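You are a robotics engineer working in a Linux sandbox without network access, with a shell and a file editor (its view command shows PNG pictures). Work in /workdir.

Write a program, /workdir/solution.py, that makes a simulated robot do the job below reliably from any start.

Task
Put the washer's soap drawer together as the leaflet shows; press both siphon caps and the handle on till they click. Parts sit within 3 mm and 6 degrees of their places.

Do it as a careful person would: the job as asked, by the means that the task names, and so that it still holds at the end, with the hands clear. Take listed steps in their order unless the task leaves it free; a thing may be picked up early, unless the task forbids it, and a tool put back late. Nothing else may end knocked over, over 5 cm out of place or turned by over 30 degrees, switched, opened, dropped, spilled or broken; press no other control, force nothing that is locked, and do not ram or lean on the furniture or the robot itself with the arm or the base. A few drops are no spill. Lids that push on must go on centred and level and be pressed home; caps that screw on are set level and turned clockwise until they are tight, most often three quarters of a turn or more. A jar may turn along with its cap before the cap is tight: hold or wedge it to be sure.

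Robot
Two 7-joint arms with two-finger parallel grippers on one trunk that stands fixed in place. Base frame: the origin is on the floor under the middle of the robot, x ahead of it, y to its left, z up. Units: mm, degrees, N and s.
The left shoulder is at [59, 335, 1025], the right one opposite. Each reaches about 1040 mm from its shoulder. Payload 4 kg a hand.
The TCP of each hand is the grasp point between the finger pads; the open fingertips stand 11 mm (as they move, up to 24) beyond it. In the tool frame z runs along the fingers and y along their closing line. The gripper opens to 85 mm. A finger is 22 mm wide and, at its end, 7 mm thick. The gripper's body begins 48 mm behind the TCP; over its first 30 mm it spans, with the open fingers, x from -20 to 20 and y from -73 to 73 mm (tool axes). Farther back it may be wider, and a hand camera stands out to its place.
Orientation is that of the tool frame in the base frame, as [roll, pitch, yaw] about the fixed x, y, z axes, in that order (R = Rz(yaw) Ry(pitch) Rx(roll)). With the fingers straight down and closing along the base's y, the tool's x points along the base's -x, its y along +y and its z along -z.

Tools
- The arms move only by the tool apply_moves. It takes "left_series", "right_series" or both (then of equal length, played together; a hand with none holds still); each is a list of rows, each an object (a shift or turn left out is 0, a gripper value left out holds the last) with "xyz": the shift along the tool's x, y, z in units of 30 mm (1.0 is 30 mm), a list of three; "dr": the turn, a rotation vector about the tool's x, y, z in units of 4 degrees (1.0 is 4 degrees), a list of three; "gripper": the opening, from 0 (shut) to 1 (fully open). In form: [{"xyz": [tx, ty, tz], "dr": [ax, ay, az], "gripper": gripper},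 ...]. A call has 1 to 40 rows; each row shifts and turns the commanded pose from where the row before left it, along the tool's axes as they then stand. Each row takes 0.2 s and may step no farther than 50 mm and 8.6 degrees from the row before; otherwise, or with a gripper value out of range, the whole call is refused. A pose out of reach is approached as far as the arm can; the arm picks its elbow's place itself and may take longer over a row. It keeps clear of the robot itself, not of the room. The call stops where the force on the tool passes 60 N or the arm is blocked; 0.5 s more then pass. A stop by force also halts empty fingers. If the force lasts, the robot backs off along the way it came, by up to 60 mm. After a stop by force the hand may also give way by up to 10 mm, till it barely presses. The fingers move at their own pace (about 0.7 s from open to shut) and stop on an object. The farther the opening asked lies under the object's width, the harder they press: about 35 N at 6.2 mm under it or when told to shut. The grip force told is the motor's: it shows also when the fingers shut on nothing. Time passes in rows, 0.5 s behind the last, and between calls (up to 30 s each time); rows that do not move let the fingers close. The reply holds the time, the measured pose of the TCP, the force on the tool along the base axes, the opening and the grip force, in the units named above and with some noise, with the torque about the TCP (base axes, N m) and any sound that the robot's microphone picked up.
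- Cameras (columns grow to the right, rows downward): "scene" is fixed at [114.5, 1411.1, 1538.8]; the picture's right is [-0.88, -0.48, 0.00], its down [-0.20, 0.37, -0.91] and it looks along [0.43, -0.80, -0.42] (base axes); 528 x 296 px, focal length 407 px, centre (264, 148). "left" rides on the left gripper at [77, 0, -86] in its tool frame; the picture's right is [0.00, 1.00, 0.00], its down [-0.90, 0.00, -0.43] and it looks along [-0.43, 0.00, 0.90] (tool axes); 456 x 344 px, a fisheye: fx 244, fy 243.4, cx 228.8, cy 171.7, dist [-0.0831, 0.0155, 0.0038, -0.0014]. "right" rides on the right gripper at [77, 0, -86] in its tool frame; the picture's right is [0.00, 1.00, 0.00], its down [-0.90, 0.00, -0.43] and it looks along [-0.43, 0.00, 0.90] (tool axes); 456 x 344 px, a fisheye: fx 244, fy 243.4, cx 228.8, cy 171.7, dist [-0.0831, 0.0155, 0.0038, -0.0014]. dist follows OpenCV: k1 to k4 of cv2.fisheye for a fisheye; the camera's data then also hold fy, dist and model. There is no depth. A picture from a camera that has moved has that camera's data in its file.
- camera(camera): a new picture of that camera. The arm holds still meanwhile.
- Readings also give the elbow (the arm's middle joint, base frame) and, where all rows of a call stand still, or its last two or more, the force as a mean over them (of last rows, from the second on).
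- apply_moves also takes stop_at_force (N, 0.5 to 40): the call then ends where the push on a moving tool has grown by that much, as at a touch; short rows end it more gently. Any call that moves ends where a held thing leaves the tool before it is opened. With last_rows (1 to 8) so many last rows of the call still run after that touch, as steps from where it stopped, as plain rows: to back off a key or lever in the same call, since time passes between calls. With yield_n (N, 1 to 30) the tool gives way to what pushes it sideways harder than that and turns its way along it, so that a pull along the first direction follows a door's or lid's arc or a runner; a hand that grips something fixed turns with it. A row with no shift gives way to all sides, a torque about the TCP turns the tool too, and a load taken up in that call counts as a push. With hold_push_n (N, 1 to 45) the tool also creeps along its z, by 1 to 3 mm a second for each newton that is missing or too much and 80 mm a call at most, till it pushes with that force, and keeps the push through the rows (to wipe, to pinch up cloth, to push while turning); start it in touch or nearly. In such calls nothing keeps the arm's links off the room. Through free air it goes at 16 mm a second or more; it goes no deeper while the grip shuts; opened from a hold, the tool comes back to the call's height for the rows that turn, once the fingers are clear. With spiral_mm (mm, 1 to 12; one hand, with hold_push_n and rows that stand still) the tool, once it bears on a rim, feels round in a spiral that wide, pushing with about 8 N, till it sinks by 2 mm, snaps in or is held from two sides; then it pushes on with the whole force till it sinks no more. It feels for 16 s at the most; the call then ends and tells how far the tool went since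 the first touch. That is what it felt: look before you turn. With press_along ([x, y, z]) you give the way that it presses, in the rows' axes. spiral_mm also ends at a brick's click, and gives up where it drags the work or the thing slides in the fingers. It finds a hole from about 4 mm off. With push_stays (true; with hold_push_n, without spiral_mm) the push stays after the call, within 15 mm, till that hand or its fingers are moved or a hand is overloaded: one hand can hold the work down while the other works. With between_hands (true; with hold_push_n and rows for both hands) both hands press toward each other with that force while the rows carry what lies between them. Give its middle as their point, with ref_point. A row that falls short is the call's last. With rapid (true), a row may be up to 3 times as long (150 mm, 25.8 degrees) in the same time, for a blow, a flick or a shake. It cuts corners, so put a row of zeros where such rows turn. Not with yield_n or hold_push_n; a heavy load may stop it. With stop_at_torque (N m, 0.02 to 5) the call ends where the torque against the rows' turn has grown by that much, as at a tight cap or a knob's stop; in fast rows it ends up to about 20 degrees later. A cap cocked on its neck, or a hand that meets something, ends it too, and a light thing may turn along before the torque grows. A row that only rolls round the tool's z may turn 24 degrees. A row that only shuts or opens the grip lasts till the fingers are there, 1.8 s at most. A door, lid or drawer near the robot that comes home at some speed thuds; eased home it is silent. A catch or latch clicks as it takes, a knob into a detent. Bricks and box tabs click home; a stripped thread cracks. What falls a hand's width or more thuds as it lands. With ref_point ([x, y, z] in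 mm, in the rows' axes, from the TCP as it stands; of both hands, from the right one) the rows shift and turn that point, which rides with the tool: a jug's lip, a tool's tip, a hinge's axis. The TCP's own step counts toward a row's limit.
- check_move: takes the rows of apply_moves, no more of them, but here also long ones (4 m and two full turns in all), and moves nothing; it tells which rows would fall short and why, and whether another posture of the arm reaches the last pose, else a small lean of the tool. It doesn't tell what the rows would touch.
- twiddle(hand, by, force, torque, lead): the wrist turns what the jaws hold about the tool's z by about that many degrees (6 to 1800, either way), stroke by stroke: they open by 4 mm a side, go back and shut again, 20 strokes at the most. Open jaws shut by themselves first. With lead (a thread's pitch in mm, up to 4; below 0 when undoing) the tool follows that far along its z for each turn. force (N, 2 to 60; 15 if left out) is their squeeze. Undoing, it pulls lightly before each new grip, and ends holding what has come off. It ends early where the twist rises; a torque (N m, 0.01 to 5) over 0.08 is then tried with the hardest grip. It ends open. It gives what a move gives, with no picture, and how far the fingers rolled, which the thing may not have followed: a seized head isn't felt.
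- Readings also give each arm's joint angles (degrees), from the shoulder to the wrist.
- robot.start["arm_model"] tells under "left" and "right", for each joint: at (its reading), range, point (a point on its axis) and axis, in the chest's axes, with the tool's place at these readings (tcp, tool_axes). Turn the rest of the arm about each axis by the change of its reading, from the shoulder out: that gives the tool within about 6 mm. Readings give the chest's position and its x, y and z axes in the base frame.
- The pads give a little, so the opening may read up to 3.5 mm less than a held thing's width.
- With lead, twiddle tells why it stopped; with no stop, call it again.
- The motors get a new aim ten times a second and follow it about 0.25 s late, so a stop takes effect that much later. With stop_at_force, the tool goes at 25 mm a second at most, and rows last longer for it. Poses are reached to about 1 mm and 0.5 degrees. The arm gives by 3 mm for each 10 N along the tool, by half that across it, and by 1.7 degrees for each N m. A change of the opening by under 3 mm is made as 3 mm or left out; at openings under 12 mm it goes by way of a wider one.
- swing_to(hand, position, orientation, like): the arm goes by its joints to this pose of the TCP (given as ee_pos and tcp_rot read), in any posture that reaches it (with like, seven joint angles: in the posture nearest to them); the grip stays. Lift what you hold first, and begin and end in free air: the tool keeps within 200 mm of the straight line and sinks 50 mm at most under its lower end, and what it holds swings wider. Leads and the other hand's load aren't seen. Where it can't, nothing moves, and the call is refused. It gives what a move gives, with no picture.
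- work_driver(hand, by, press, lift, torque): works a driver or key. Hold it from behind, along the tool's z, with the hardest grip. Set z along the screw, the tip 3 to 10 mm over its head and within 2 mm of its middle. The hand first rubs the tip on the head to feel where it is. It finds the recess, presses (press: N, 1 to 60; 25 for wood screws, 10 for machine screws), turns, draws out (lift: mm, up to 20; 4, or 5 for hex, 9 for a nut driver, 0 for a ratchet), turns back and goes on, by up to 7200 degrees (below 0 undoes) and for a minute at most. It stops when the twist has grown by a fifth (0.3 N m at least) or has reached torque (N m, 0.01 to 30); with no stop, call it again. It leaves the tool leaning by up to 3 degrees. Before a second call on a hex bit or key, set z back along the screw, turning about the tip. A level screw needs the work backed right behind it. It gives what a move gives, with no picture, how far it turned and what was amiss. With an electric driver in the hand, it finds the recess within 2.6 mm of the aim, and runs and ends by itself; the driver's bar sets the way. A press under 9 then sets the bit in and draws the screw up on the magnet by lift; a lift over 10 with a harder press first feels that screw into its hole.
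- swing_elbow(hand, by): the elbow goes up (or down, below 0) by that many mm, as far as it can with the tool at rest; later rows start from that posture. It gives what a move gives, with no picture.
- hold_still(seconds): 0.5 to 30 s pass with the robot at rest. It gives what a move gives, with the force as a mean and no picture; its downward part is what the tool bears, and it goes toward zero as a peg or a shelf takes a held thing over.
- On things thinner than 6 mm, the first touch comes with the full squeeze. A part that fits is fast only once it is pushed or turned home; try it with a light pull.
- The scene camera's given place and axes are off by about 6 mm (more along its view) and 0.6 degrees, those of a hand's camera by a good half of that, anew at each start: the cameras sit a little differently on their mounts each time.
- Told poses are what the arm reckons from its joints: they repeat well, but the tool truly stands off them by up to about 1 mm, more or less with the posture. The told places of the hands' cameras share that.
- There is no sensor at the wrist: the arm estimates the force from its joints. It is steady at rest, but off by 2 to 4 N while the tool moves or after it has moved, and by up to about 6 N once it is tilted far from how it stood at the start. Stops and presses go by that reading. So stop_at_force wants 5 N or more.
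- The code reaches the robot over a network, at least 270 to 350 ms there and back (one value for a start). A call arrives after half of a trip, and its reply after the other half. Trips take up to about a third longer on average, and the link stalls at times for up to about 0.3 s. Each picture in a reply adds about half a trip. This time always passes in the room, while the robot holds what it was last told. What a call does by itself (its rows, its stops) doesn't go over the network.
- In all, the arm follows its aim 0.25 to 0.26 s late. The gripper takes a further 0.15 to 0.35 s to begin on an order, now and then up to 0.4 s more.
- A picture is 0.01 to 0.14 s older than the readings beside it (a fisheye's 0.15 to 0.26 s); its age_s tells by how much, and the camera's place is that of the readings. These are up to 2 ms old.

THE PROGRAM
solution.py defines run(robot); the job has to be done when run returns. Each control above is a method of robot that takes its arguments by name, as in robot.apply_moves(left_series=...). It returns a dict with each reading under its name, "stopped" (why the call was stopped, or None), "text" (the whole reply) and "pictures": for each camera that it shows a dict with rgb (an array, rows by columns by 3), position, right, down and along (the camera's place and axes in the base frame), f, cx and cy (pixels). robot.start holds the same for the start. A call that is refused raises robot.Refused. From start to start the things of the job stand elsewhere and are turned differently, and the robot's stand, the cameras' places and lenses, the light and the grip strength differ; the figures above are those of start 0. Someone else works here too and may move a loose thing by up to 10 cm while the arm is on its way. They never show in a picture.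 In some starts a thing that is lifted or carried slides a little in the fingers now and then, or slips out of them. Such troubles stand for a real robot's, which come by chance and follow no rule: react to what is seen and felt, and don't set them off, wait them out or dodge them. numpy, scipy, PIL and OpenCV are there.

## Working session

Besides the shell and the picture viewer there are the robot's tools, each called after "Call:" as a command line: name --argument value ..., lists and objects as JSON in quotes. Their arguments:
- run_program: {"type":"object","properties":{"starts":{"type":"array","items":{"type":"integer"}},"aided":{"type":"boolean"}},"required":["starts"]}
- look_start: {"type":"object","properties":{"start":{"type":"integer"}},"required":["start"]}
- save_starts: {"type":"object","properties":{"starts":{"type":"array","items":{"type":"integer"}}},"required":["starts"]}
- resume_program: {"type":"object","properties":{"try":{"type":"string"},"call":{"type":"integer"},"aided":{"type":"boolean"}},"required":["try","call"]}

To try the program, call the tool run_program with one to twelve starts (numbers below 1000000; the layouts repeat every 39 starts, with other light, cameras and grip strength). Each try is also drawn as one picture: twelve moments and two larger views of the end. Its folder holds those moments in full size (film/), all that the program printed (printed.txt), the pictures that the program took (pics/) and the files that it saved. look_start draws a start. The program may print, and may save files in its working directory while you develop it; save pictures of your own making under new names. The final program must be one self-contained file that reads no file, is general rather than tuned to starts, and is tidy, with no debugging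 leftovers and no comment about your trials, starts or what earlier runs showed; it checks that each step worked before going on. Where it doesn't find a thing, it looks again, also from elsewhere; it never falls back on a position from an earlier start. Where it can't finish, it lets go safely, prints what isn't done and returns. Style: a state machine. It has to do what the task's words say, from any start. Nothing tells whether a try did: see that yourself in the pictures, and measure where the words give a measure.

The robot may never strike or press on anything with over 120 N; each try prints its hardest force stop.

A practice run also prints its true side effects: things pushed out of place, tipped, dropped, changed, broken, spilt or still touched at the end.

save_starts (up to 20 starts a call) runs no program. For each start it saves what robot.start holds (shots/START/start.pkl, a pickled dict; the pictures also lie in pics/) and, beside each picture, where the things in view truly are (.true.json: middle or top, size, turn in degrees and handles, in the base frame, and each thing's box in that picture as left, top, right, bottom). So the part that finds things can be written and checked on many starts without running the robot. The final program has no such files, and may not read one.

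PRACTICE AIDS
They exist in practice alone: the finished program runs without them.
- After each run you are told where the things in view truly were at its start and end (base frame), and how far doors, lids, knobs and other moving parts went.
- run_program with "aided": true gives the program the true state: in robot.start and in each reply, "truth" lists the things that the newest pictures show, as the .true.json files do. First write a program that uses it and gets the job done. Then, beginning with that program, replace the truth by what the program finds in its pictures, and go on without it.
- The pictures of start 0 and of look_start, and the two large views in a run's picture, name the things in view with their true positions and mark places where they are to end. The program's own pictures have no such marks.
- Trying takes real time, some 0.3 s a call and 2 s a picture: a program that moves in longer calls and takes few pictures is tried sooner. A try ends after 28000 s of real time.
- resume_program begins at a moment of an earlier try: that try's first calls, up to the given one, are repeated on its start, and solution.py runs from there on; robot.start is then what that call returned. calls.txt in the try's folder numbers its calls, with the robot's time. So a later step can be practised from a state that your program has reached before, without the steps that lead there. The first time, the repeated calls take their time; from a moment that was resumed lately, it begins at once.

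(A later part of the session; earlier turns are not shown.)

```bash
cat /tmp/bash_jobs.1000/9a5f4d7a478e/stdout; cd /workdir/dev; cat t_syn.py | head -30
```

```text
n 288 bad share [0.035 0.042 0.094] cpu 1.47
055_start71 check front panel [79, 80] [-0.7 -0.7  3.3]
055_start186 check gel flap [86, 87] [0.9 0.9 4.8]
055_start73 check sieve [62, 63] [1.5 1.4 1.4]
055_start71 check softener cover [73, 74] [-0.  -0.   3.2]
055_start186 aim gel flap [84, 85] [1.3 1.3 1.3]
055_start52 check siphon cap [23, 24] [ 0.6 -3.6  0.6]
055_start115 aim siphon cap [21, 22] [0.2 0.2 4.2]
055_start68 check softener cover [70, 71] [ 1.4 -0.1 -0.1]
055_start186 check short divider [59, 60] [0.3 0.3 3.1]
055_start72 check short divider [56, 57] [-0.5 -0.5  3. ]
055_start71 check long divider [42, 43] [0.1 0.1 4.7]
055_start74 check handle [91, 92] [-2. -2. -2.]
055_start71 check sieve [60, 61] [0.7 0.7 4.1]
061_start398 check short divider [59, 60] [-0.3 -0.3  3.4]
055_start147 check handle [94, 95] [-1.5 -1.5 -1.5]
055_start74 check siphon cap [23, 24] [1.4 1.4 1.4]
055_start68 check handle [88, 89] [1.3 1.3 1.3]
061_start392 check siphon cap [25, 26] [-0.9 -0.9  3.1]
061_start398 check front panel [94, 95] [-1.5 -1.6 -1.6]
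055_start72 check gel flap [68, 69] [0.6 0.6 2.9]
055_start72 check siphon cap [25, 26] [0.1 0.1 1.8]
055_start74 check gel flap [66, 67] [0.4 0.4 4.2]
055_start186 check handle [108, 109] [ 0.5 -2.  -2. ]
055_start70 check handle [104, 105] [-3.  -3.1 -3.1]
055_start71 aim siphon cap [34, 35] [0.6 0.6 2.3]
061_start392 check siphon cap [23, 24] [ 0.5 -3.3  4.4]
055_start186 check siphon cap [20, 21] [-0.2 -0.2  2.2]
055_start186 aim gel flap [82, 83] [-3.8 -3.8 -3.8]
055_start72 aim gel flap [66, 67] [-0.6 -0.6  1.9]
"""synthetic planner test on true layouts"""
from offline import *
def bench_for(s):
    T=truth(s); b=Bench(Fake(pickle.load(open(f'/workdir/shots/{s}/start.pkl','rb'))))
    c=[t for t in T if 'board' in t['name']][0]['centre']; b.lay_out(shift(c[0],c[1],750)); b.shell.pose=b.board.pose@SHELL_STANDS
    L=([t for t in T if 'leaflet' in t['name']]+[dict(centre=(c[0]+257,c[1]),yaw=-90)])[0]; b.leaflet.pose=shift(*L['centre'][:2],750)@turn(Z,L['yaw']+90)@shift(-257)@LEAFLET_STANDS
    caps=[t for t in T if 'cap' in t['name']]
    for p in b.parts:
        if p.rack is not None: p.pose=b.board.pose@p.rack
        t=caps.pop(0) if isinstance(p,Cap) else [t for t in T if p.name in t['name']][0]
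        p.t=t
        if isinstance(p,Cap): p.pose=pose(t['centre'])@turn(Z,t['yaw']+90)@turn(X,-90)@pose(-p.shape.middle)
        if isinstance(p,Cover): p.pose=pose(t['centre'])@turn(Z,t['yaw'])@pose(-p.shape.middle)
        if isinstance(p,Handle): p.pose=pose(t['centre'])@turn(Z,t['yaw'])@turn(X,-90)@pose(-p.shape.middle)
    return b
def show(b,p,n=4):
    out=[]
    for k in range(n):
        t0=time.time(); pl=Planner(b,p).best()
        if pl is None: out.append(f'NO PLAN {time.time()-t0:.0f}s'); break
        t=p.pose@pl.grip.hold; u=pl.place@pl.grip.hold
        out.append(f"{pl.arm.name[0]} w{pl.grip.width:.0f} t{angle(t[:3,2],-Z):.0f}/{angle(u[:3,2],-Z):.0f} s{pl.arm.slack([t,u]).min():.0f} r{finger_room(b,p,p.pose,pl.grip,pl.gap):.0f} {time.time()-t0:.0f}s"+(f" pass t{angle((pl.place@pl.onward.grip.hold)[:3,2],-Z):.0f}" if pl.onward else ''))
        p.pose=pl.place
        if pl.final or p.topples() or pl.onward: break
    return ' > '.join(out)
if __name__=='__main__':
  for s in [int(a) for a in sys.argv[1:]]:
    b=bench_for(s); out=[]
    for p in b.parts:
        if isinstance(p,Cap): out.append(f"[{carry(inverse(b.board.pose),p.middle).round()[:2]} {p.t['yaw']}]")
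```

```bash
cd /workdir; ls; ls src dev tmp | head -150; wc -l src/*
```

```text
dev
pics
runs
shots
solution.py
src
src_v1
start0
tmp
tools_view.py
dev:
base.py
build.py
cal.pkl
cal4.pkl
dims.py
dl
drop.py
e.py
e1.py
e2.py
e3.py
ed.py
f1.py
fitlib.py
fk.py
kit.pkl
lg
mounts.pkl
offline.py
ortho.py
pv.pkl
resume.py
sheet.py
sl
sol.py
t1.py
t_30.py
t_392.py
t_392b.py
t_ahead.py
t_bite.py
t_board.py
t_cache.py
t_cal.py
t_caps.py
t_cases.py
t_col.py
t_conf.py
t_cover.py
t_crop.py
t_d1.py
t_drop.py
t_find.py
t_g.py
t_handle.py
t_lay.py
t_leaf.py
t_map.py
t_marg.py
t_merit.py
t_pads.py
t_pads2.py
t_pads3.py
t_pads4.py
t_pads5.py
t_pads6.py
t_pads7.py
t_plan.py
t_post.py
t_rand.py
t_route.py
t_s.py
t_scan.py
t_scan2.py
t_scan3.py
t_sh.py
t_sh2.py
t_sh3.py
t_shell.py
t_shove.py
t_sieve.py
t_slide.py
t_slide2.py
t_start.py
t_syn.py
t_why.py
t_why2.py
t_why3.py
trace.py
vis.py
x_caps.py
x_collect.py
x_drag.py
x_drop.py
x_h1.py
x_h2.py
x_jit.py
x_miss.py
x_prof.py
x_skew.py
x_stop.py
x_t.py
x_under.py

src:
10_head.py
20_shapes.py
30_vision.py
40_arm.py
50_parts.py
60_bench.py
70_plans.py
80_job.py

tmp:
a.png
b.png
c.png
caps_after.txt
caps_before.txt
clean_047.py
clean_056.py
col.pkl
drops1.pkl
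drops2.pkl
f0.png
f1.png
f10.png
f12.png
f13.png
f17.png
f2.png
f22.png
f25.png
f28.png
f6.png
h0
h0.txt
h1.txt
l0.png
l1.png
l2.png
m0
m1
merit_new
merit_old
o1
o1.txt
o2
o2.txt
r1
r2
scan.pkl
src_047
src_048
src_055
x.png
   102 src/10_head.py
   266 src/20_shapes.py
   322 src/30_vision.py
   197 src/40_arm.py
   361 src/50_parts.py
   536 src/60_bench.py
   247 src/70_plans.py
   348 src/80_job.py
  2379 total
```

```bash
cd /workdir; cat src/10_head.py src/20_shapes.py src/30_vision.py
```

```text
"""Puts the washer's soap drawer together in the order of the leaflet.

Every part is found in the hand cameras' pictures by fitting its drawing to them, and is
measured again in the fingers, just over its place, before it is put in.  A state machine
(class Job) takes each part through find, take, aim, fit and check.  Units: mm, degrees, N.
"""
import copy
import heapq
import itertools
from collections import namedtuple
from functools import cached_property, lru_cache, partial

import cv2
import numpy as np
from scipy.linalg import block_diag
from scipy.spatial import cKDTree
from scipy.spatial.distance import cdist
from scipy.spatial.transform import Rotation


class Trouble(Exception):
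    """A step did not work out; the state machine looks again."""


# ------------------------------------------------------------------ poses (4 x 4 matrices)

X, Y, Z = np.eye(3)


def unit(vector):
    return vector / (np.linalg.norm(vector, axis=-1, keepdims=True) + 1e-12)


def pose(position=(0, 0, 0), axes=np.eye(3)):
    result = np.eye(4)
    result[:3, :3], result[:3, 3] = axes, position
    return result


def shift(x=0.0, y=0.0, z=0.0):
    return pose((x, y, z))


def turn(axis, degrees, about=np.zeros(3)):
    axes = Rotation.from_rotvec(unit(np.asarray(axis, float)) * degrees, degrees=True).as_matrix()
    return pose(about - axes @ about, axes)


def inverse(frame):
    return pose(-frame[:3, :3].T @ frame[:3, 3], frame[:3, :3].T)


def carry(frame, points):
    return np.asarray(points, float) @ frame[:3, :3].T + frame[:3, 3]


def nudge(steps):
    """Pose, or poses, of six numbers each: a shift and a rotation vector."""
    steps = np.asarray(steps, float)
    result = np.tile(np.eye(4), steps.shape[:-1] + (1, 1))
    result[..., :3, :3] = Rotation.from_rotvec(steps[..., 3:], degrees=True).as_matrix()
    result[..., :3, 3] = steps[..., :3]
    return result


def offset(origin, frame):
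    """The six numbers that lead from one pose to another, in the axes of the first."""
    step = inverse(origin) @ frame
    return np.r_[step[:3, 3], Rotation.from_matrix(step[:3, :3]).as_rotvec(degrees=True)]


def apart(one, other):
    """Distance and angle between two poses."""
    step = offset(one, other)
    return np.linalg.norm(step[:3]), np.linalg.norm(step[3:])


def angle(one, other):
    return np.degrees(np.arccos(np.clip((unit(one) * unit(other)).sum(-1), -1, 1)))


def frame_of(position, z_axis, y_hint):
    z_axis = unit(np.asarray(z_axis, float))
    x_axis = unit(np.cross(y_hint, z_axis))
    return pose(position, np.column_stack([x_axis, np.cross(z_axis, x_axis), z_axis]))


def above(tool, height):
    """A tool pose raised in the plane of its fingers, so that they slide off what they stand round."""
    return pose(unit(Z - tool[2, 1] * tool[:3, 1]) * height) @ tool


def righted(tool, share):
    """A tool pose with a share of its lean taken out."""
    return turn(np.cross(Z, tool[:3, 2]), share * angle(tool[:3, 2], -Z), about=tool[:3, 3]) @ tool


def heading(azimuth, elevation=0.0):
    a, e = np.radians([azimuth, elevation])
    return np.array([np.cos(a) * np.cos(e), np.sin(a) * np.cos(e), np.sin(e)])


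# ------------------------------------------------------------------ shapes

def spread(low, high, spacing):
    count = max(1, int(round((high - low) / spacing)))
    return low + (np.arange(count) + 0.5) * (high - low) / count, (high - low) / count


def circle(radius, spacing):
    turns, _ = spread(0, 2 * np.pi, min(spacing / radius, 0.5))
    return np.column_stack([np.cos(turns), np.sin(turns), 0 * turns])


class Shape:
    """Boxes (x0, x1, y0, y1, z0, z1), whose edges may be rounded, rods along z (x, y, z0, z1, radius)
    and the mouths of holes (middle, outward normal, radius)."""

    def __init__(self, boxes=(), rods=(), holes=(), spacing=3.0, rounding=0.0):
        self.boxes = np.sort(np.array(boxes, float).reshape(-1, 3, 2), axis=2)
        self.rods, self.holes, self.spacing, self.rounding = list(rods), list(holes), spacing, rounding
        spans = list(self.boxes) + [[(x - r, x + r), (y - r, y + r), (a, b)] for x, y, a, b, r in rods]
        self.low, self.high = np.min(spans, axis=(0, 2)), np.max(spans, axis=(0, 2))
        self.middle, self.size = (self.low + self.high) / 2, np.linalg.norm(self.high - self.low)
        self.round = not len(self.boxes)

    def distance(self, points):
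        """Signed distance of points from the surface."""
        best, axes = np.full(len(points), np.inf), np.ascontiguousarray(points.T)
        overs = [np.maximum(box[:, :1] - axes, axes - box[:, 1:]) for box in self.boxes]
        overs += [np.array([np.hypot(axes[0] - x, axes[1] - y) - r, np.maximum(a - axes[2], axes[2] - b)])
                  for x, y, a, b, r in self.rods]
        for over in overs:
            best = np.minimum(best, np.linalg.norm(np.maximum(over, 0), axis=0) + np.minimum(over.max(0), 0))
        return best

    def entry(self, eye, rays, grown=0.0):
        """How far each ray from the eye runs before it enters the shape."""
        def slabs(low, high, reciprocal):
            first, second = (low - grown - eye) * reciprocal, (high + grown - eye) * reciprocal
            return np.minimum(first, second), np.maximum(first, second)

        result = np.full(len(rays), np.inf)
        reciprocal = 1 / np.where(np.abs(rays) < 1e-9, 1e-9, rays)
        near, far = slabs(self.low, self.high, reciprocal)
        close = np.flatnonzero((near.max(1) < far.min(1)) & (far.min(1) > 0))
        rays, reciprocal, best = rays[close], reciprocal[close], result[close]
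        spans = []
        for box in self.boxes:
            near, far = slabs(box[:, 0] + 0.45 * self.rounding, box[:, 1] - 0.45 * self.rounding, reciprocal)
            spans.append((near.max(1), far.min(1)))
        for x, y, a, b, r in self.rods:
            near, far = slabs(np.full(3, a), np.full(3, b), reciprocal)
            start, square = eye[:2] - (x, y), (rays[:, :2] ** 2).sum(1) + 1e-12
            mid = -(rays[:, :2] @ start) / square
            half = np.sqrt(np.maximum(mid ** 2 - (start @ start - (r + grown) ** 2) / square, 0))
            spans.append((np.maximum(near[:, 2], mid - half), np.minimum(far[:, 2], mid + half)))
        for near, far in spans:
            best = np.where((near < far) & (near > 0), np.minimum(best, near), best)
        result[close] = best
        return result

    @cached_property
    def skin(self):
        """Points on the surface, and their normals scaled by the area each stands for."""
        points, normals = [], []
        for box, axis, side in itertools.product(self.boxes, range(3), (0, 1)):
            lines = [([box[k, side]], 1.0) if k == axis else spread(*box[k], self.spacing) for k in range(3)]
            points.append(np.array(list(itertools.product(*[line for line, _ in lines]))))
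            area = np.prod([step for _, step in lines])
            normals.append(np.tile(np.eye(3)[axis] * (2 * side - 1) * area, (len(points[-1]), 1)))
        for x, y, a, b, r in self.rods:
            heights, step = spread(a, b, self.spacing)
            ring = circle(r, self.spacing)
            points += [ring * r + (x, y, z) for z in heights]
            normals += [ring * 2 * np.pi * r / len(ring) * step] * len(heights)
            radii, step = spread(0, r, self.spacing)
            for radius, (z, sign) in itertools.product(radii, ((a, -1), (b, 1))):
                ring = circle(radius, self.spacing)
                points.append(ring * radius + (x, y, z))
                normals.append(np.tile(Z * sign * 2 * np.pi * radius / len(ring) * step, (len(ring), 1)))
        points, normals = np.vstack(points), np.vstack(normals)
        keep = self.distance(points + 0.1 * unit(normals)) > 0.05
        return points[keep], normals[keep]

    @cached_property
    def creases(self):
        """Points on the outer edges, with the normals of the faces that meet there and the edge's radius."""
        found = []
        for box, axis, i, j in itertools.product(self.boxes, range(3), (0, 1), (0, 1)):
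            a, b = (axis + 1) % 3, (axis + 2) % 3
            line, _ = spread(*box[axis] + (self.rounding, -self.rounding), self.spacing * 0.7)
            points = np.zeros((len(line), 3))
            points[:, axis], points[:, a], points[:, b] = line, box[a, i], box[b, j]
            found.append(np.broadcast_arrays(points, np.eye(3)[a] * (2 * i - 1), np.eye(3)[b] * (2 * j - 1), self.rounding))
        for x, y, a, b, r in self.rods:
            ring = circle(r, self.spacing * 0.5)
            found += [np.broadcast_arrays(ring * r + (x, y, z), ring, Z * sign, 0) for z, sign in ((a, -1), (b, 1))]
        points, first, second, radii = (np.vstack(column) for column in zip(*found))
        keep = np.all([self.distance(points + 0.2 * side) > 0.05
                       for side in (first + second, first - second, second - first)], axis=0)
        found = [(points[keep], first[keep], second[keep], radii[keep])]
        for middle, normal, r in self.holes:
            ring = circle(r, self.spacing * 0.5) @ frame_of(middle, normal, (1, 2, 3))[:3, :3].T
            found.append(np.broadcast_arrays(ring * r + middle, -ring, np.asarray(normal, float), 0))
        return [np.vstack(column) for column in zip(*found)]

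    @cached_property
    def hull(self):
        """Points that stand for the shape when it is kept clear of other things."""
        return np.vstack([self.skin[0], self.creases[0]])

    def edges(self, eye):
        """Edge points that face the eye, their directions, and which lie on the outline."""
        points, first, second, radii = self.creases
        facing = [((eye - points) * normal).sum(1) > 0 for normal in (first, second)]
        keep, outline, ways = facing[0] | facing[1], facing[0] ^ facing[1], np.cross(first, second)
        grazed = unit(np.cross(ways, eye - points)) * np.where(facing[0], 1, -1)[:, None]
        points = points + radii * (np.where(outline[:, None], grazed, unit(first + second)) - first - second)
        found = [(points[keep], ways[keep], outline[keep])]
        for x, y, a, b, r in self.rods:
            toward = np.r_[eye[:2] - (x, y), 0]
            share = min(r / (np.linalg.norm(toward) + 1e-9), 1.0)
            heights, _ = spread(a, b, self.spacing * 0.5)
            for sign in (-1, 1):
                normal = unit(toward) * share + np.cross(Z, unit(toward)) * sign * np.sqrt(1 - share ** 2)
                line = normal * r + (x, y, 0) + heights[:, None] * Z
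                line = line[self.distance(line + 0.2 * normal) > 0.05]
                found.append((line, np.tile(Z, (len(line), 1)), np.ones(len(line), bool)))
        return [np.concatenate(column) for column in zip(*found)]


class Lines:
    """Straight edges (x0, x1, y0, y1, z0, z1) that hide nothing."""

    def __init__(self, spans):
        ends = np.array(spans, float).reshape(-1, 1, 3, 2)
        self.points = (ends[..., 0] + (ends[..., 1] - ends[..., 0]) * np.linspace(0.15, 0.85, 12)[:, None]).reshape(-1, 3)
        self.ways = unit(ends[:, 0, :, 1] - ends[:, 0, :, 0]).repeat(12, axis=0)

    def entry(self, eye, rays, grown=0.0):
        return np.full(len(rays), np.inf)

    def edges(self, eye):
        return self.points, self.ways, np.ones(len(self.points), bool)


class Body:
    """A shape at a place in the base frame."""

    def __init__(self, shape, place, colour=None):
        self.shape, self.pose, self.colour = shape, place, colour

    @property
    def middle(self):
        return carry(self.pose, self.shape.middle)

    def entry(self, eye, rays, grown=0.0):
        return self.shape.entry(carry(inverse(self.pose), eye), rays @ self.pose[:3, :3], grown)


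def clearance(points, bodies, enough=12.0):
    """The least distance from the points to the bodies, told up to 'enough'."""
    least, columns = enough, np.vstack([points.T, np.ones(len(points))])
    for body in bodies:
        local, shape = inverse(body.pose)[:3] @ columns, body.shape
        near = ((local > shape.low[:, None] - least) & (local < shape.high[:, None] + least)).all(0)
        if near.any():
            least = min(least, shape.distance(local[:, near].T).min())
    return least


def mirrored(boxes, axis):
    boxes = np.array(boxes, float).reshape(-1, 3, 2)
    twins = boxes.copy()
    twins[:, axis] *= -1
    return [box.ravel() for box in np.vstack([boxes, twins])]


def cheeks(x, y, length, inner, outer, height, along=0):
    """Two blocks with a gap between them that runs along x (0) or y (1)."""
    spans = [[(-length / 2, length / 2), (side * inner, side * outer)] for side in (-1, 1)]
    return [(*np.add(span[along], x), *np.add(span[1 - along], y), *height) for span in spans]


# ------------------------------------------------------------------ the drawings of the kit
# The board's frame lies in the middle of its top, with the leaflet toward +x and the drawer's
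# front toward +y.  The frames of the parts lie in the middle of their feet.

NEAR_SLOTS, FAR_SLOTS, ROW = (20, -50), (40, -85), 34
POSTS = ((-ROW, 50), (-ROW, -15))
FLOOR, RIM, POST_TOP = 4.0, 56.0, 30.0
CAP_LENGTH, CAP_RADIUS = 38.0, 11.0
HOLE_HEIGHT, PEG_LENGTH = 45.0, 7.0
PLATE_RACKS = ((-15, -290), (85, -210), (-15, -210), (85, -290))

BOARD = Shape([(-140, 140, -340, 340, -10, 0)], spacing=6)
TABLE = Shape([(-155, 360, -385, 385, -40, -10)], spacing=20)
SURROUNDS = Shape(mirrored([(-155, 900, 530, 900, -40, 170), (260, 900, 370, 530, -40, 140)], 1), spacing=100)
RACKS = Shape(
    [box for x, y in PLATE_RACKS for box in cheeks(x, y, 40, 2.5, 8.5, (0, 12))]
    + [box for y in (-35, 65) for box in cheeks(-100, y, 30, 2.5, 8.5, (0, 12), along=1)]
    + [box for x in (-15, 115) for box in cheeks(x, 304, 24, 4.5, 10.5, (0, 14))]
    + [box for y in (-90, 50) for box in cheeks(55, y, 40, 71, 79, (0, 12), along=1)]
    + cheeks(60, 210, 94, 4, 12, (0, 10)) + [(*span, 206, 214, 0, 10) for span in ((13, 21), (29, 91), (99, 107))]
    + [(15, 95, -151, -143, 0, 12)])
SHEET_WITH_FRAME = Shape([(0, 4, -210, 210, 0, 298), (-0.4, 0, -200.5, 200.5, 7.5, 265)], spacing=8)
LEAFLET = Shape([(-1, 14, -211, 211, -1, 300)] + [(x, x + 56, -211, 211, 0.58 * x - 7, 0.58 * x + 33) for x in (0, 56, 112)],
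                spacing=8)
LEAFLET_STANDS = shift(160, 0, -3.6) @ turn(Y, 30)
SHELL = Shape(
    mirrored([(66, 70, -120, 120, 0, RIM)], 0) + mirrored([(-70, 70, 116, 120, 0, RIM)], 1)
    + [(-70, 70, -120, 120, 0, FLOOR), (-35, 35, 120, 124.5, 0, 54), (-45, 45, 124.5, 128, 0, 54),
       (-52, 52, 120, 128, 0, 5.5)]
    + [box for y in NEAR_SLOTS for box in cheeks(-63, y, 6, 2.5, 5.5, (FLOOR, 48))]
    + [box for y in FAR_SLOTS for box in cheeks(63, y, 6, 2.5, 5.5, (FLOOR, 48))]
    + [box for y in (-113, 113) for box in cheeks(0, y, 6, 2.5, 5.5, (FLOOR, 48), along=1)],
    rods=[(x, y, FLOOR, POST_TOP, 4.2) for x, y in POSTS])
SHELL_STANDS = shift(55, -20)
CAP = Shape(rods=[(0, 0, 0, CAP_LENGTH - 2, CAP_RADIUS), (0, 0, CAP_LENGTH - 2, CAP_LENGTH, CAP_RADIUS - 1.8)])
< truncated lines 321-414 >
...e(self.arm.mount + self.drift)

    @property
    def eye(self):
        return self.pose[:3, 3]

    def project(self, points):
        local = carry(inverse(self.pose), points)
        across = np.hypot(local[..., 0], local[..., 1]) + 1e-9
        theta = np.minimum(np.arctan2(across, local[..., 2]), 1.5)
        scale = theta * np.polyval(self.lens, theta ** 2) / across
        return self.centre + self.focal * local[..., :2] * scale[..., None]

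    def rays(self, pixels):
        flat = (pixels - self.centre) / self.focal
        radius = np.linalg.norm(flat, axis=-1, keepdims=True) + 1e-9
        theta = radius
        for _ in range(8):
            theta = radius / np.polyval(self.lens, theta ** 2)
        return np.concatenate([flat / radius * np.sin(theta), np.cos(theta)], axis=-1) @ self.pose[:3, :3].T

    def framed(self, pixels, border=4):
        size = np.array(self.rgb.shape[1::-1])
        return (((pixels > border) & (pixels < size - 1 - border)).all(-1)
                & (np.linalg.norm((pixels - self.centre) / self.focal, axis=-1) < 0.95))

    def sees(self, points, bodies):
        """Which of the points lie in the picture with nothing in front of them."""
        seen = self.framed(self.project(points))
        seen[seen] = in_sight(self.eye, points[seen], self.hands, 1.5)
        seen[seen] = in_sight(self.eye, points[seen], bodies)
        return seen

    @cached_property
    def grid(self):
        """Every second pixel of every second row."""
        rows, columns = self.rgb.shape[:2]
        return np.stack(np.meshgrid(np.arange(0.5, columns, 2), np.arange(0.5, rows, 2)), axis=-1)

    def depth(self, bodies, grown):
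        """For each pixel, how far off the nearest of these bodies is."""
        nearest = np.full(self.grid.shape[:2], FAR_OFF, np.float32)
        for body in bodies:
            key = body.shape, body.pose.tobytes(), grown
            if key not in self.casts:
                self.casts[key] = body.entry(self.eye, self.rays(self.grid).reshape(-1, 3), grown).astype(np.float32)
            nearest = np.minimum(nearest, self.casts[key].reshape(nearest.shape))
        return nearest.repeat(2, 0).repeat(2, 1)

    def covered(self, bodies, grown):
        return self.depth(bodies, grown) < FAR_OFF

    @property
    def blind(self):
        return self.covered(self.hands, 1.0) | ~self.framed(self.grid, 0).repeat(2, 0).repeat(2, 1)

    def likeness(self, colour):
        """For each pixel, from -1 to 1, whether it has this colour."""
        rgb = cv2.GaussianBlur(self.rgb, (0, 0), 0.6) / self.arm.white
        light = rgb.mean(2)
        red, green, blue = np.moveaxis(rgb / (3 * light[..., None] + 0.06), 2, 0)
        greenish, reddish, dusk = green - (red + blue) / 2, red - blue, np.maximum(0.2 - light, 0)
        margins = {
            "wood": ((reddish - 0.1) / 0.04, (light - 0.2) / 0.05),
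            "blue": ((-reddish - 0.13) / 0.08,),
            "green": ((greenish - 0.1) / 0.03, (green - red - 0.04) / 0.03),
            "orange": ((red - green + 0.16 * light - 0.21) / 0.02, (reddish - 0.18) / 0.04, (light - 0.17) / 0.04),
            "black": ((0.12 + 2 * dusk - np.abs(reddish)) / 0.04, (0.02 + dusk - greenish) / 0.012, (0.52 - light) / 0.07),
            "grey": ((0.1 - np.abs(reddish)) / 0.04, (0.02 - greenish) / 0.012, (light - 0.16) / 0.05),
        }[colour]
        return np.clip(np.min(margins, axis=0), -1, 1).astype(np.float32)

    def evidence(self, colour, table, known):
        """The likeness over the table, left open at blurred borders and where a known body could pass for that colour."""
        result = cv2.morphologyEx(self.likeness(colour), cv2.MORPH_CLOSE, np.ones((3, 3)), iterations=2)
        result = np.maximum(result, np.minimum(cv2.dilate(result, np.ones((3, 3))), 0))
        alike = self.covered([body for body in known if body.colour in (colour, "any")], 2.0)
        if colour == "black":  # grey in the shade is as dark as black in the light
            alike |= self.covered([body for body in known if body.colour == "grey"], 2.0) & (self.likeness("grey") > 0.9)
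        on_table = self.covered([table], -7.0 if colour in ("grey", "black") else 14.0)
        result[self.blind | (result > 0) & (alike | ~on_table)] = 0
        return Evidence(self, result, self.depth(known, 0.5))

    def edges(self, body, bodies):
        """The edge points of a body that this picture can show, and their normals in it."""
        points, ways, outline = body.shape.edges(carry(inverse(body.pose), self.eye))
        world = carry(body.pose, points)
        seen = self.sees(world, bodies) & (np.linalg.norm(world - self.eye, axis=1) < 520)
        pixels = self.project(world)
        along = self.project(carry(body.pose, points + 0.5 * ways)) - pixels
        if (seen & outline).any():
            seen &= outline | (cKDTree(pixels[seen & outline]).query(pixels)[0] > 3.5)
        seen &= np.linalg.norm(along, axis=1) > 0.1
        return points[seen], unit(along[seen])[:, ::-1] * (-1, 1)

    def nearest_edges(self, pixels, normals, reach):
        """Along each normal: how far off the likeliest edge lies, and how strong it is."""
        steps = np.arange(-reach - 1, reach + 1.01, 0.25)
        line = pixels[:, None] + normals[:, None] * steps[:, None]
        beside = (normals[:, ::-1] * (-1, 1))[:, None]
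        profile = sum(sample(self.rgb, line + side * beside, cv2.INTER_CUBIC) for side in (-1, 0, 1)) / 3
        slope = np.linalg.norm(profile[:, 4:] - profile[:, :-4], axis=2) / np.sqrt(3)
        before, middle, after, steps = slope[:, :-2], slope[:, 1:-1], slope[:, 2:], steps[3:-3]
        merit = np.where((middle >= before) & (middle > after), middle * np.exp(-(steps / reach) ** 2), 0)
        best = np.arange(len(pixels)), merit.argmax(1)
        curve = np.minimum(before[best] - 2 * middle[best] + after[best], -1e-6)
        distance = steps[best[1]] + np.clip(0.125 * (before[best] - after[best]) / curve, -0.25, 0.25)
        return distance, np.where(merit[best] > 0, middle[best], 0)

    def has_edges(self, points, normals):
        """At which of the points the picture shows an edge with that normal."""
        distance, strength = self.nearest_edges(self.project(points), normals, 2)
        return (np.abs(distance) < 0.8) & (strength > 4)


def view_of_pads(views):
    """The mean of one camera's pictures, in which only its open fingers stay sharp, in the tool's frame."""
    picture = dict(views[0].picture, rgb=np.mean([view.rgb for view in views], axis=0))
    return View(picture, views[0].arm, np.eye(4), [], STEADY_VIEW / 20)


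def silhouette(view, colour):
    """A view in which the only edges are the borders of one colour."""
    twin = copy.copy(view)
    twin.rgb = np.repeat(cv2.GaussianBlur(view.likeness(colour), (0, 0), 1.0)[..., None] * 60, 3, axis=2)
    return twin


def fit_edges(views, free, fixed, others=(), reaches=(4, 3, 2, 1.5, 1.5), mounts=False):
    """Moves the free bodies ({body: its play}) and the cameras until the edges of the free and
    the fixed bodies lie on those in the pictures."""
    arms = list({view.arm.name: view.arm for view in views}.values()) if mounts else []
    owners = list(free) + list(views) + arms
    column = {owner: slice(6 * i, 6 * i + 6) for i, owner in enumerate(owners)}
    plays = block_diag(*free.values(), *[view.steady for view in views], *[LOOSE_MOUNT] * len(arms))
    stiffness = np.linalg.inv(plays @ plays.T)
    state = np.concatenate([np.zeros(6)] * len(free) + [view.drift for view in views] + [arm.mount for arm in arms])
    starts = {body: (pose(body.middle), pose(-body.middle) @ body.pose) for body in free}
    bodies = list(free) + list(fixed)

    def leverage(frame, points, gradient):
        return np.hstack([gradient @ frame[:3, :3],
                          np.radians(np.cross(points - frame[:3, 3], gradient) @ frame[:3, :3])])

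    for round_, reach in enumerate(reaches):
        if round_ % 2 == 0:
            edges = [(view, body, *view.edges(body, bodies + list(others))) for view in views for body in bodies]
        matches = []
        for view, body, points, normals in edges:
            if len(points):
                pixels = view.project(carry(body.pose, points))
                distance, strength = view.nearest_edges(pixels, normals, reach)
                matches.append((view, body, points, normals, pixels + normals * distance[:, None],
                                np.clip((strength - 3) / 15, 0, 1)))
        for _ in range(3):
            normal, pull = stiffness.copy(), -stiffness @ state
            for view, body, points, normals, targets, trust in matches:
                world = carry(body.pose, points)
                pixels = view.project(world[None] + np.vstack([np.zeros(3), np.eye(3) * 0.1])[:, None])
                miss = ((targets - pixels[0]) * normals).sum(1)
                gradient = ((pixels[1:] - pixels[0]) * normals).sum(2).T / 0.1
                rows = np.zeros((len(points), len(state)))
                rows[:, column[view]] = -leverage(view.pose, world, gradient)
                if mounts:
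                    rows[:, column[view.arm]] = rows[:, column[view]]
                if body in free:
                    rows[:, column[body]] = leverage(pose(body.middle), world, gradient)
                weight = 2 * trust / (1 + (miss / max(0.4, reach / 3)) ** 2) ** 2
                normal += rows.T @ (rows * weight[:, None])
                pull += rows.T @ (weight * miss)
            state = state + np.linalg.solve(normal, pull)
            for body, (pivot, start) in starts.items():
                body.pose = pivot @ nudge(state[column[body]]) @ start
            for view in views:
                view.drift = state[column[view]]
            for arm in arms:
                arm.mount = state[column[arm]]
    for body, (pivot, start) in starts.items():
        if body.shape.round:
            body.pose = body.pose @ turn(Z, -offset(pivot @ start, body.pose)[5])


def support(views, body, others):
    """The share of a body's edges that the pictures bear out, and how many were in sight."""
    hits = []
    for view in views:
        points, normals = view.edges(body, [body] + list(others))
        if len(points):
            hits.extend(view.has_edges(carry(body.pose, points), normals))
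    return (np.mean(hits) if hits else 0.0), len(hits)


def support_along(views, bodies, everything, way, slides):
    """The same share for each of some slides of bodies along a way, counting only the edges that lie across it."""
    hits, count = np.zeros(len(slides)), 30
    for view, body in itertools.product(views, bodies):
        points, normals = view.edges(body, everything)
        points = carry(body.pose, points)
        across = np.abs(((view.project(points + way) - view.project(points)) * normals).sum(1)) > 0.45
        if across.any():
            hits += [view.has_edges(points[across] + slide * way, normals[across]).sum() for slide in slides]
            count += across.sum()
    return hits / count


def vote(seen, points):
    """The likeness that a picture shows at a two-dimensional array of points; 0 where something known hides them."""
    pixels, distance = seen.view.project(points), np.linalg.norm(seen.view.eye - points, axis=-1)
    return sample(seen.likeness, pixels) * (distance < sample(seen.depth, pixels, cv2.INTER_NEAREST) + 3)


def coverage(evidence, shape, poses):
    """For each pose of a shape: how much of it is seen in its colour, and how much in another (1 is all of it)."""
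    points, normals = shape.skin
    every = max(1, len(points) // 300)
    picks = np.random.default_rng(0).permutation(len(points))[::every]
    world = points[picks] @ poses[:, :3, :3].transpose(0, 2, 1) + poses[:, None, :3, 3]
    normals = normals[picks] @ poses[:, :3, :3].transpose(0, 2, 1)
    right, wrong, usual = 0.0, 0.0, 0.0
    for seen in evidence:
        toward = seen.view.eye - world
        area = np.maximum((toward * normals).sum(2), 0) / np.linalg.norm(toward, axis=2) ** 3
        votes = area * vote(seen, world)
        right, wrong = right + np.maximum(votes, 0).sum(1), wrong - np.minimum(votes, 0).sum(1)
        usual = usual + area.sum(1).mean()
    return right / usual, wrong / usual


def climb(merit, start, spreads, middle, rounds=6, count=80, settle=lambda poses: poses):
    """Random search for the pose of most merit near a start, by shifts along the base's axes and turns about 'middle'."""
    random, best = np.random.default_rng(1), start
    for round_ in range(rounds):
        steps = random.normal(size=(count, 6)) * np.asarray(spreads, float) * 0.7 ** round_
        steps[0] = 0
        pivot = pose(carry(best, middle))
        poses = settle(pivot @ nudge(steps) @ inverse(pivot) @ best)
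        best = poses[merit(poses).argmax()]
    return best


def find_mount(view, pads):
    """Sets where a camera sits on its hand, by its picture of the finger pads."""
    tries = []
    for guess in itertools.product((-4, 0, 4), (-5, 0, 5), (-12, -6, 0, 6, 12)):
        view.arm.mount = np.r_[guess, 0.0, 0.0, 0.0]
        fit_edges([view], {}, [pads], reaches=(6, 4, 2), mounts=True)
        tries.append((support([view], pads, [])[0], view.arm.mount))
    view.arm.mount = best_of(tries)[1]


def overhead(view, image, frame, xs, ys):
    """An image as it falls on the plane z = 0 of a frame; its rows run along x."""
    grid = np.stack(np.meshgrid(xs, ys, [0.0], indexing="ij"), axis=-1)[:, :, 0]
    return sample(image, view.project(carry(frame, grid)))


def find_board(views):
    """The board's rough pose: wood of its size, with the pale shell at its place on it."""
    cell = 8.0
    xs, ys = np.arange(0, 1100, cell), np.arange(-900, 900, cell)
    maps = [np.where(view.blind, 0, view.likeness("wood")).astype(np.float32) for view in views]
    across, along = np.meshgrid(np.arange(-36, 37) * cell, np.arange(-54, 55) * cell, indexing="ij")
    best = (-1.0, None)
    for height in np.arange(650, 851, 10.0):
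        plan = sum(overhead(view, wood, shift(z=height), xs, ys) for view, wood in zip(views, maps))
        for yaw in range(-24, 25, 3):
            x, y, _ = np.moveaxis(carry(turn(Z, -yaw), np.stack([across, along, 0 * along], -1)), -1, 0)
            beyond = np.maximum(np.abs(x) - BOARD.high[0], np.abs(y) - BOARD.high[1])
            pattern = np.where(beyond < -30, 0.2, np.where(beyond < 0, 1.0, np.where(beyond < 30, -1.0, 0.0)))
            pattern[(np.abs(x - SHELL_STANDS[0, 3]) < 60) & (np.abs(y - SHELL_STANDS[1, 3]) < 110)] = -0.5
            match = cv2.matchTemplate(plan, pattern.astype(np.float32), cv2.TM_CCORR) / np.abs(pattern).sum()
            row, column = np.unravel_index(match.argmax(), match.shape)
            if match.max() > best[0]:
                best = match.max(), shift(xs[row + 36], ys[column + 54], height) @ turn(Z, yaw)
    return best[1] if best[0] > 0.3 else None
```

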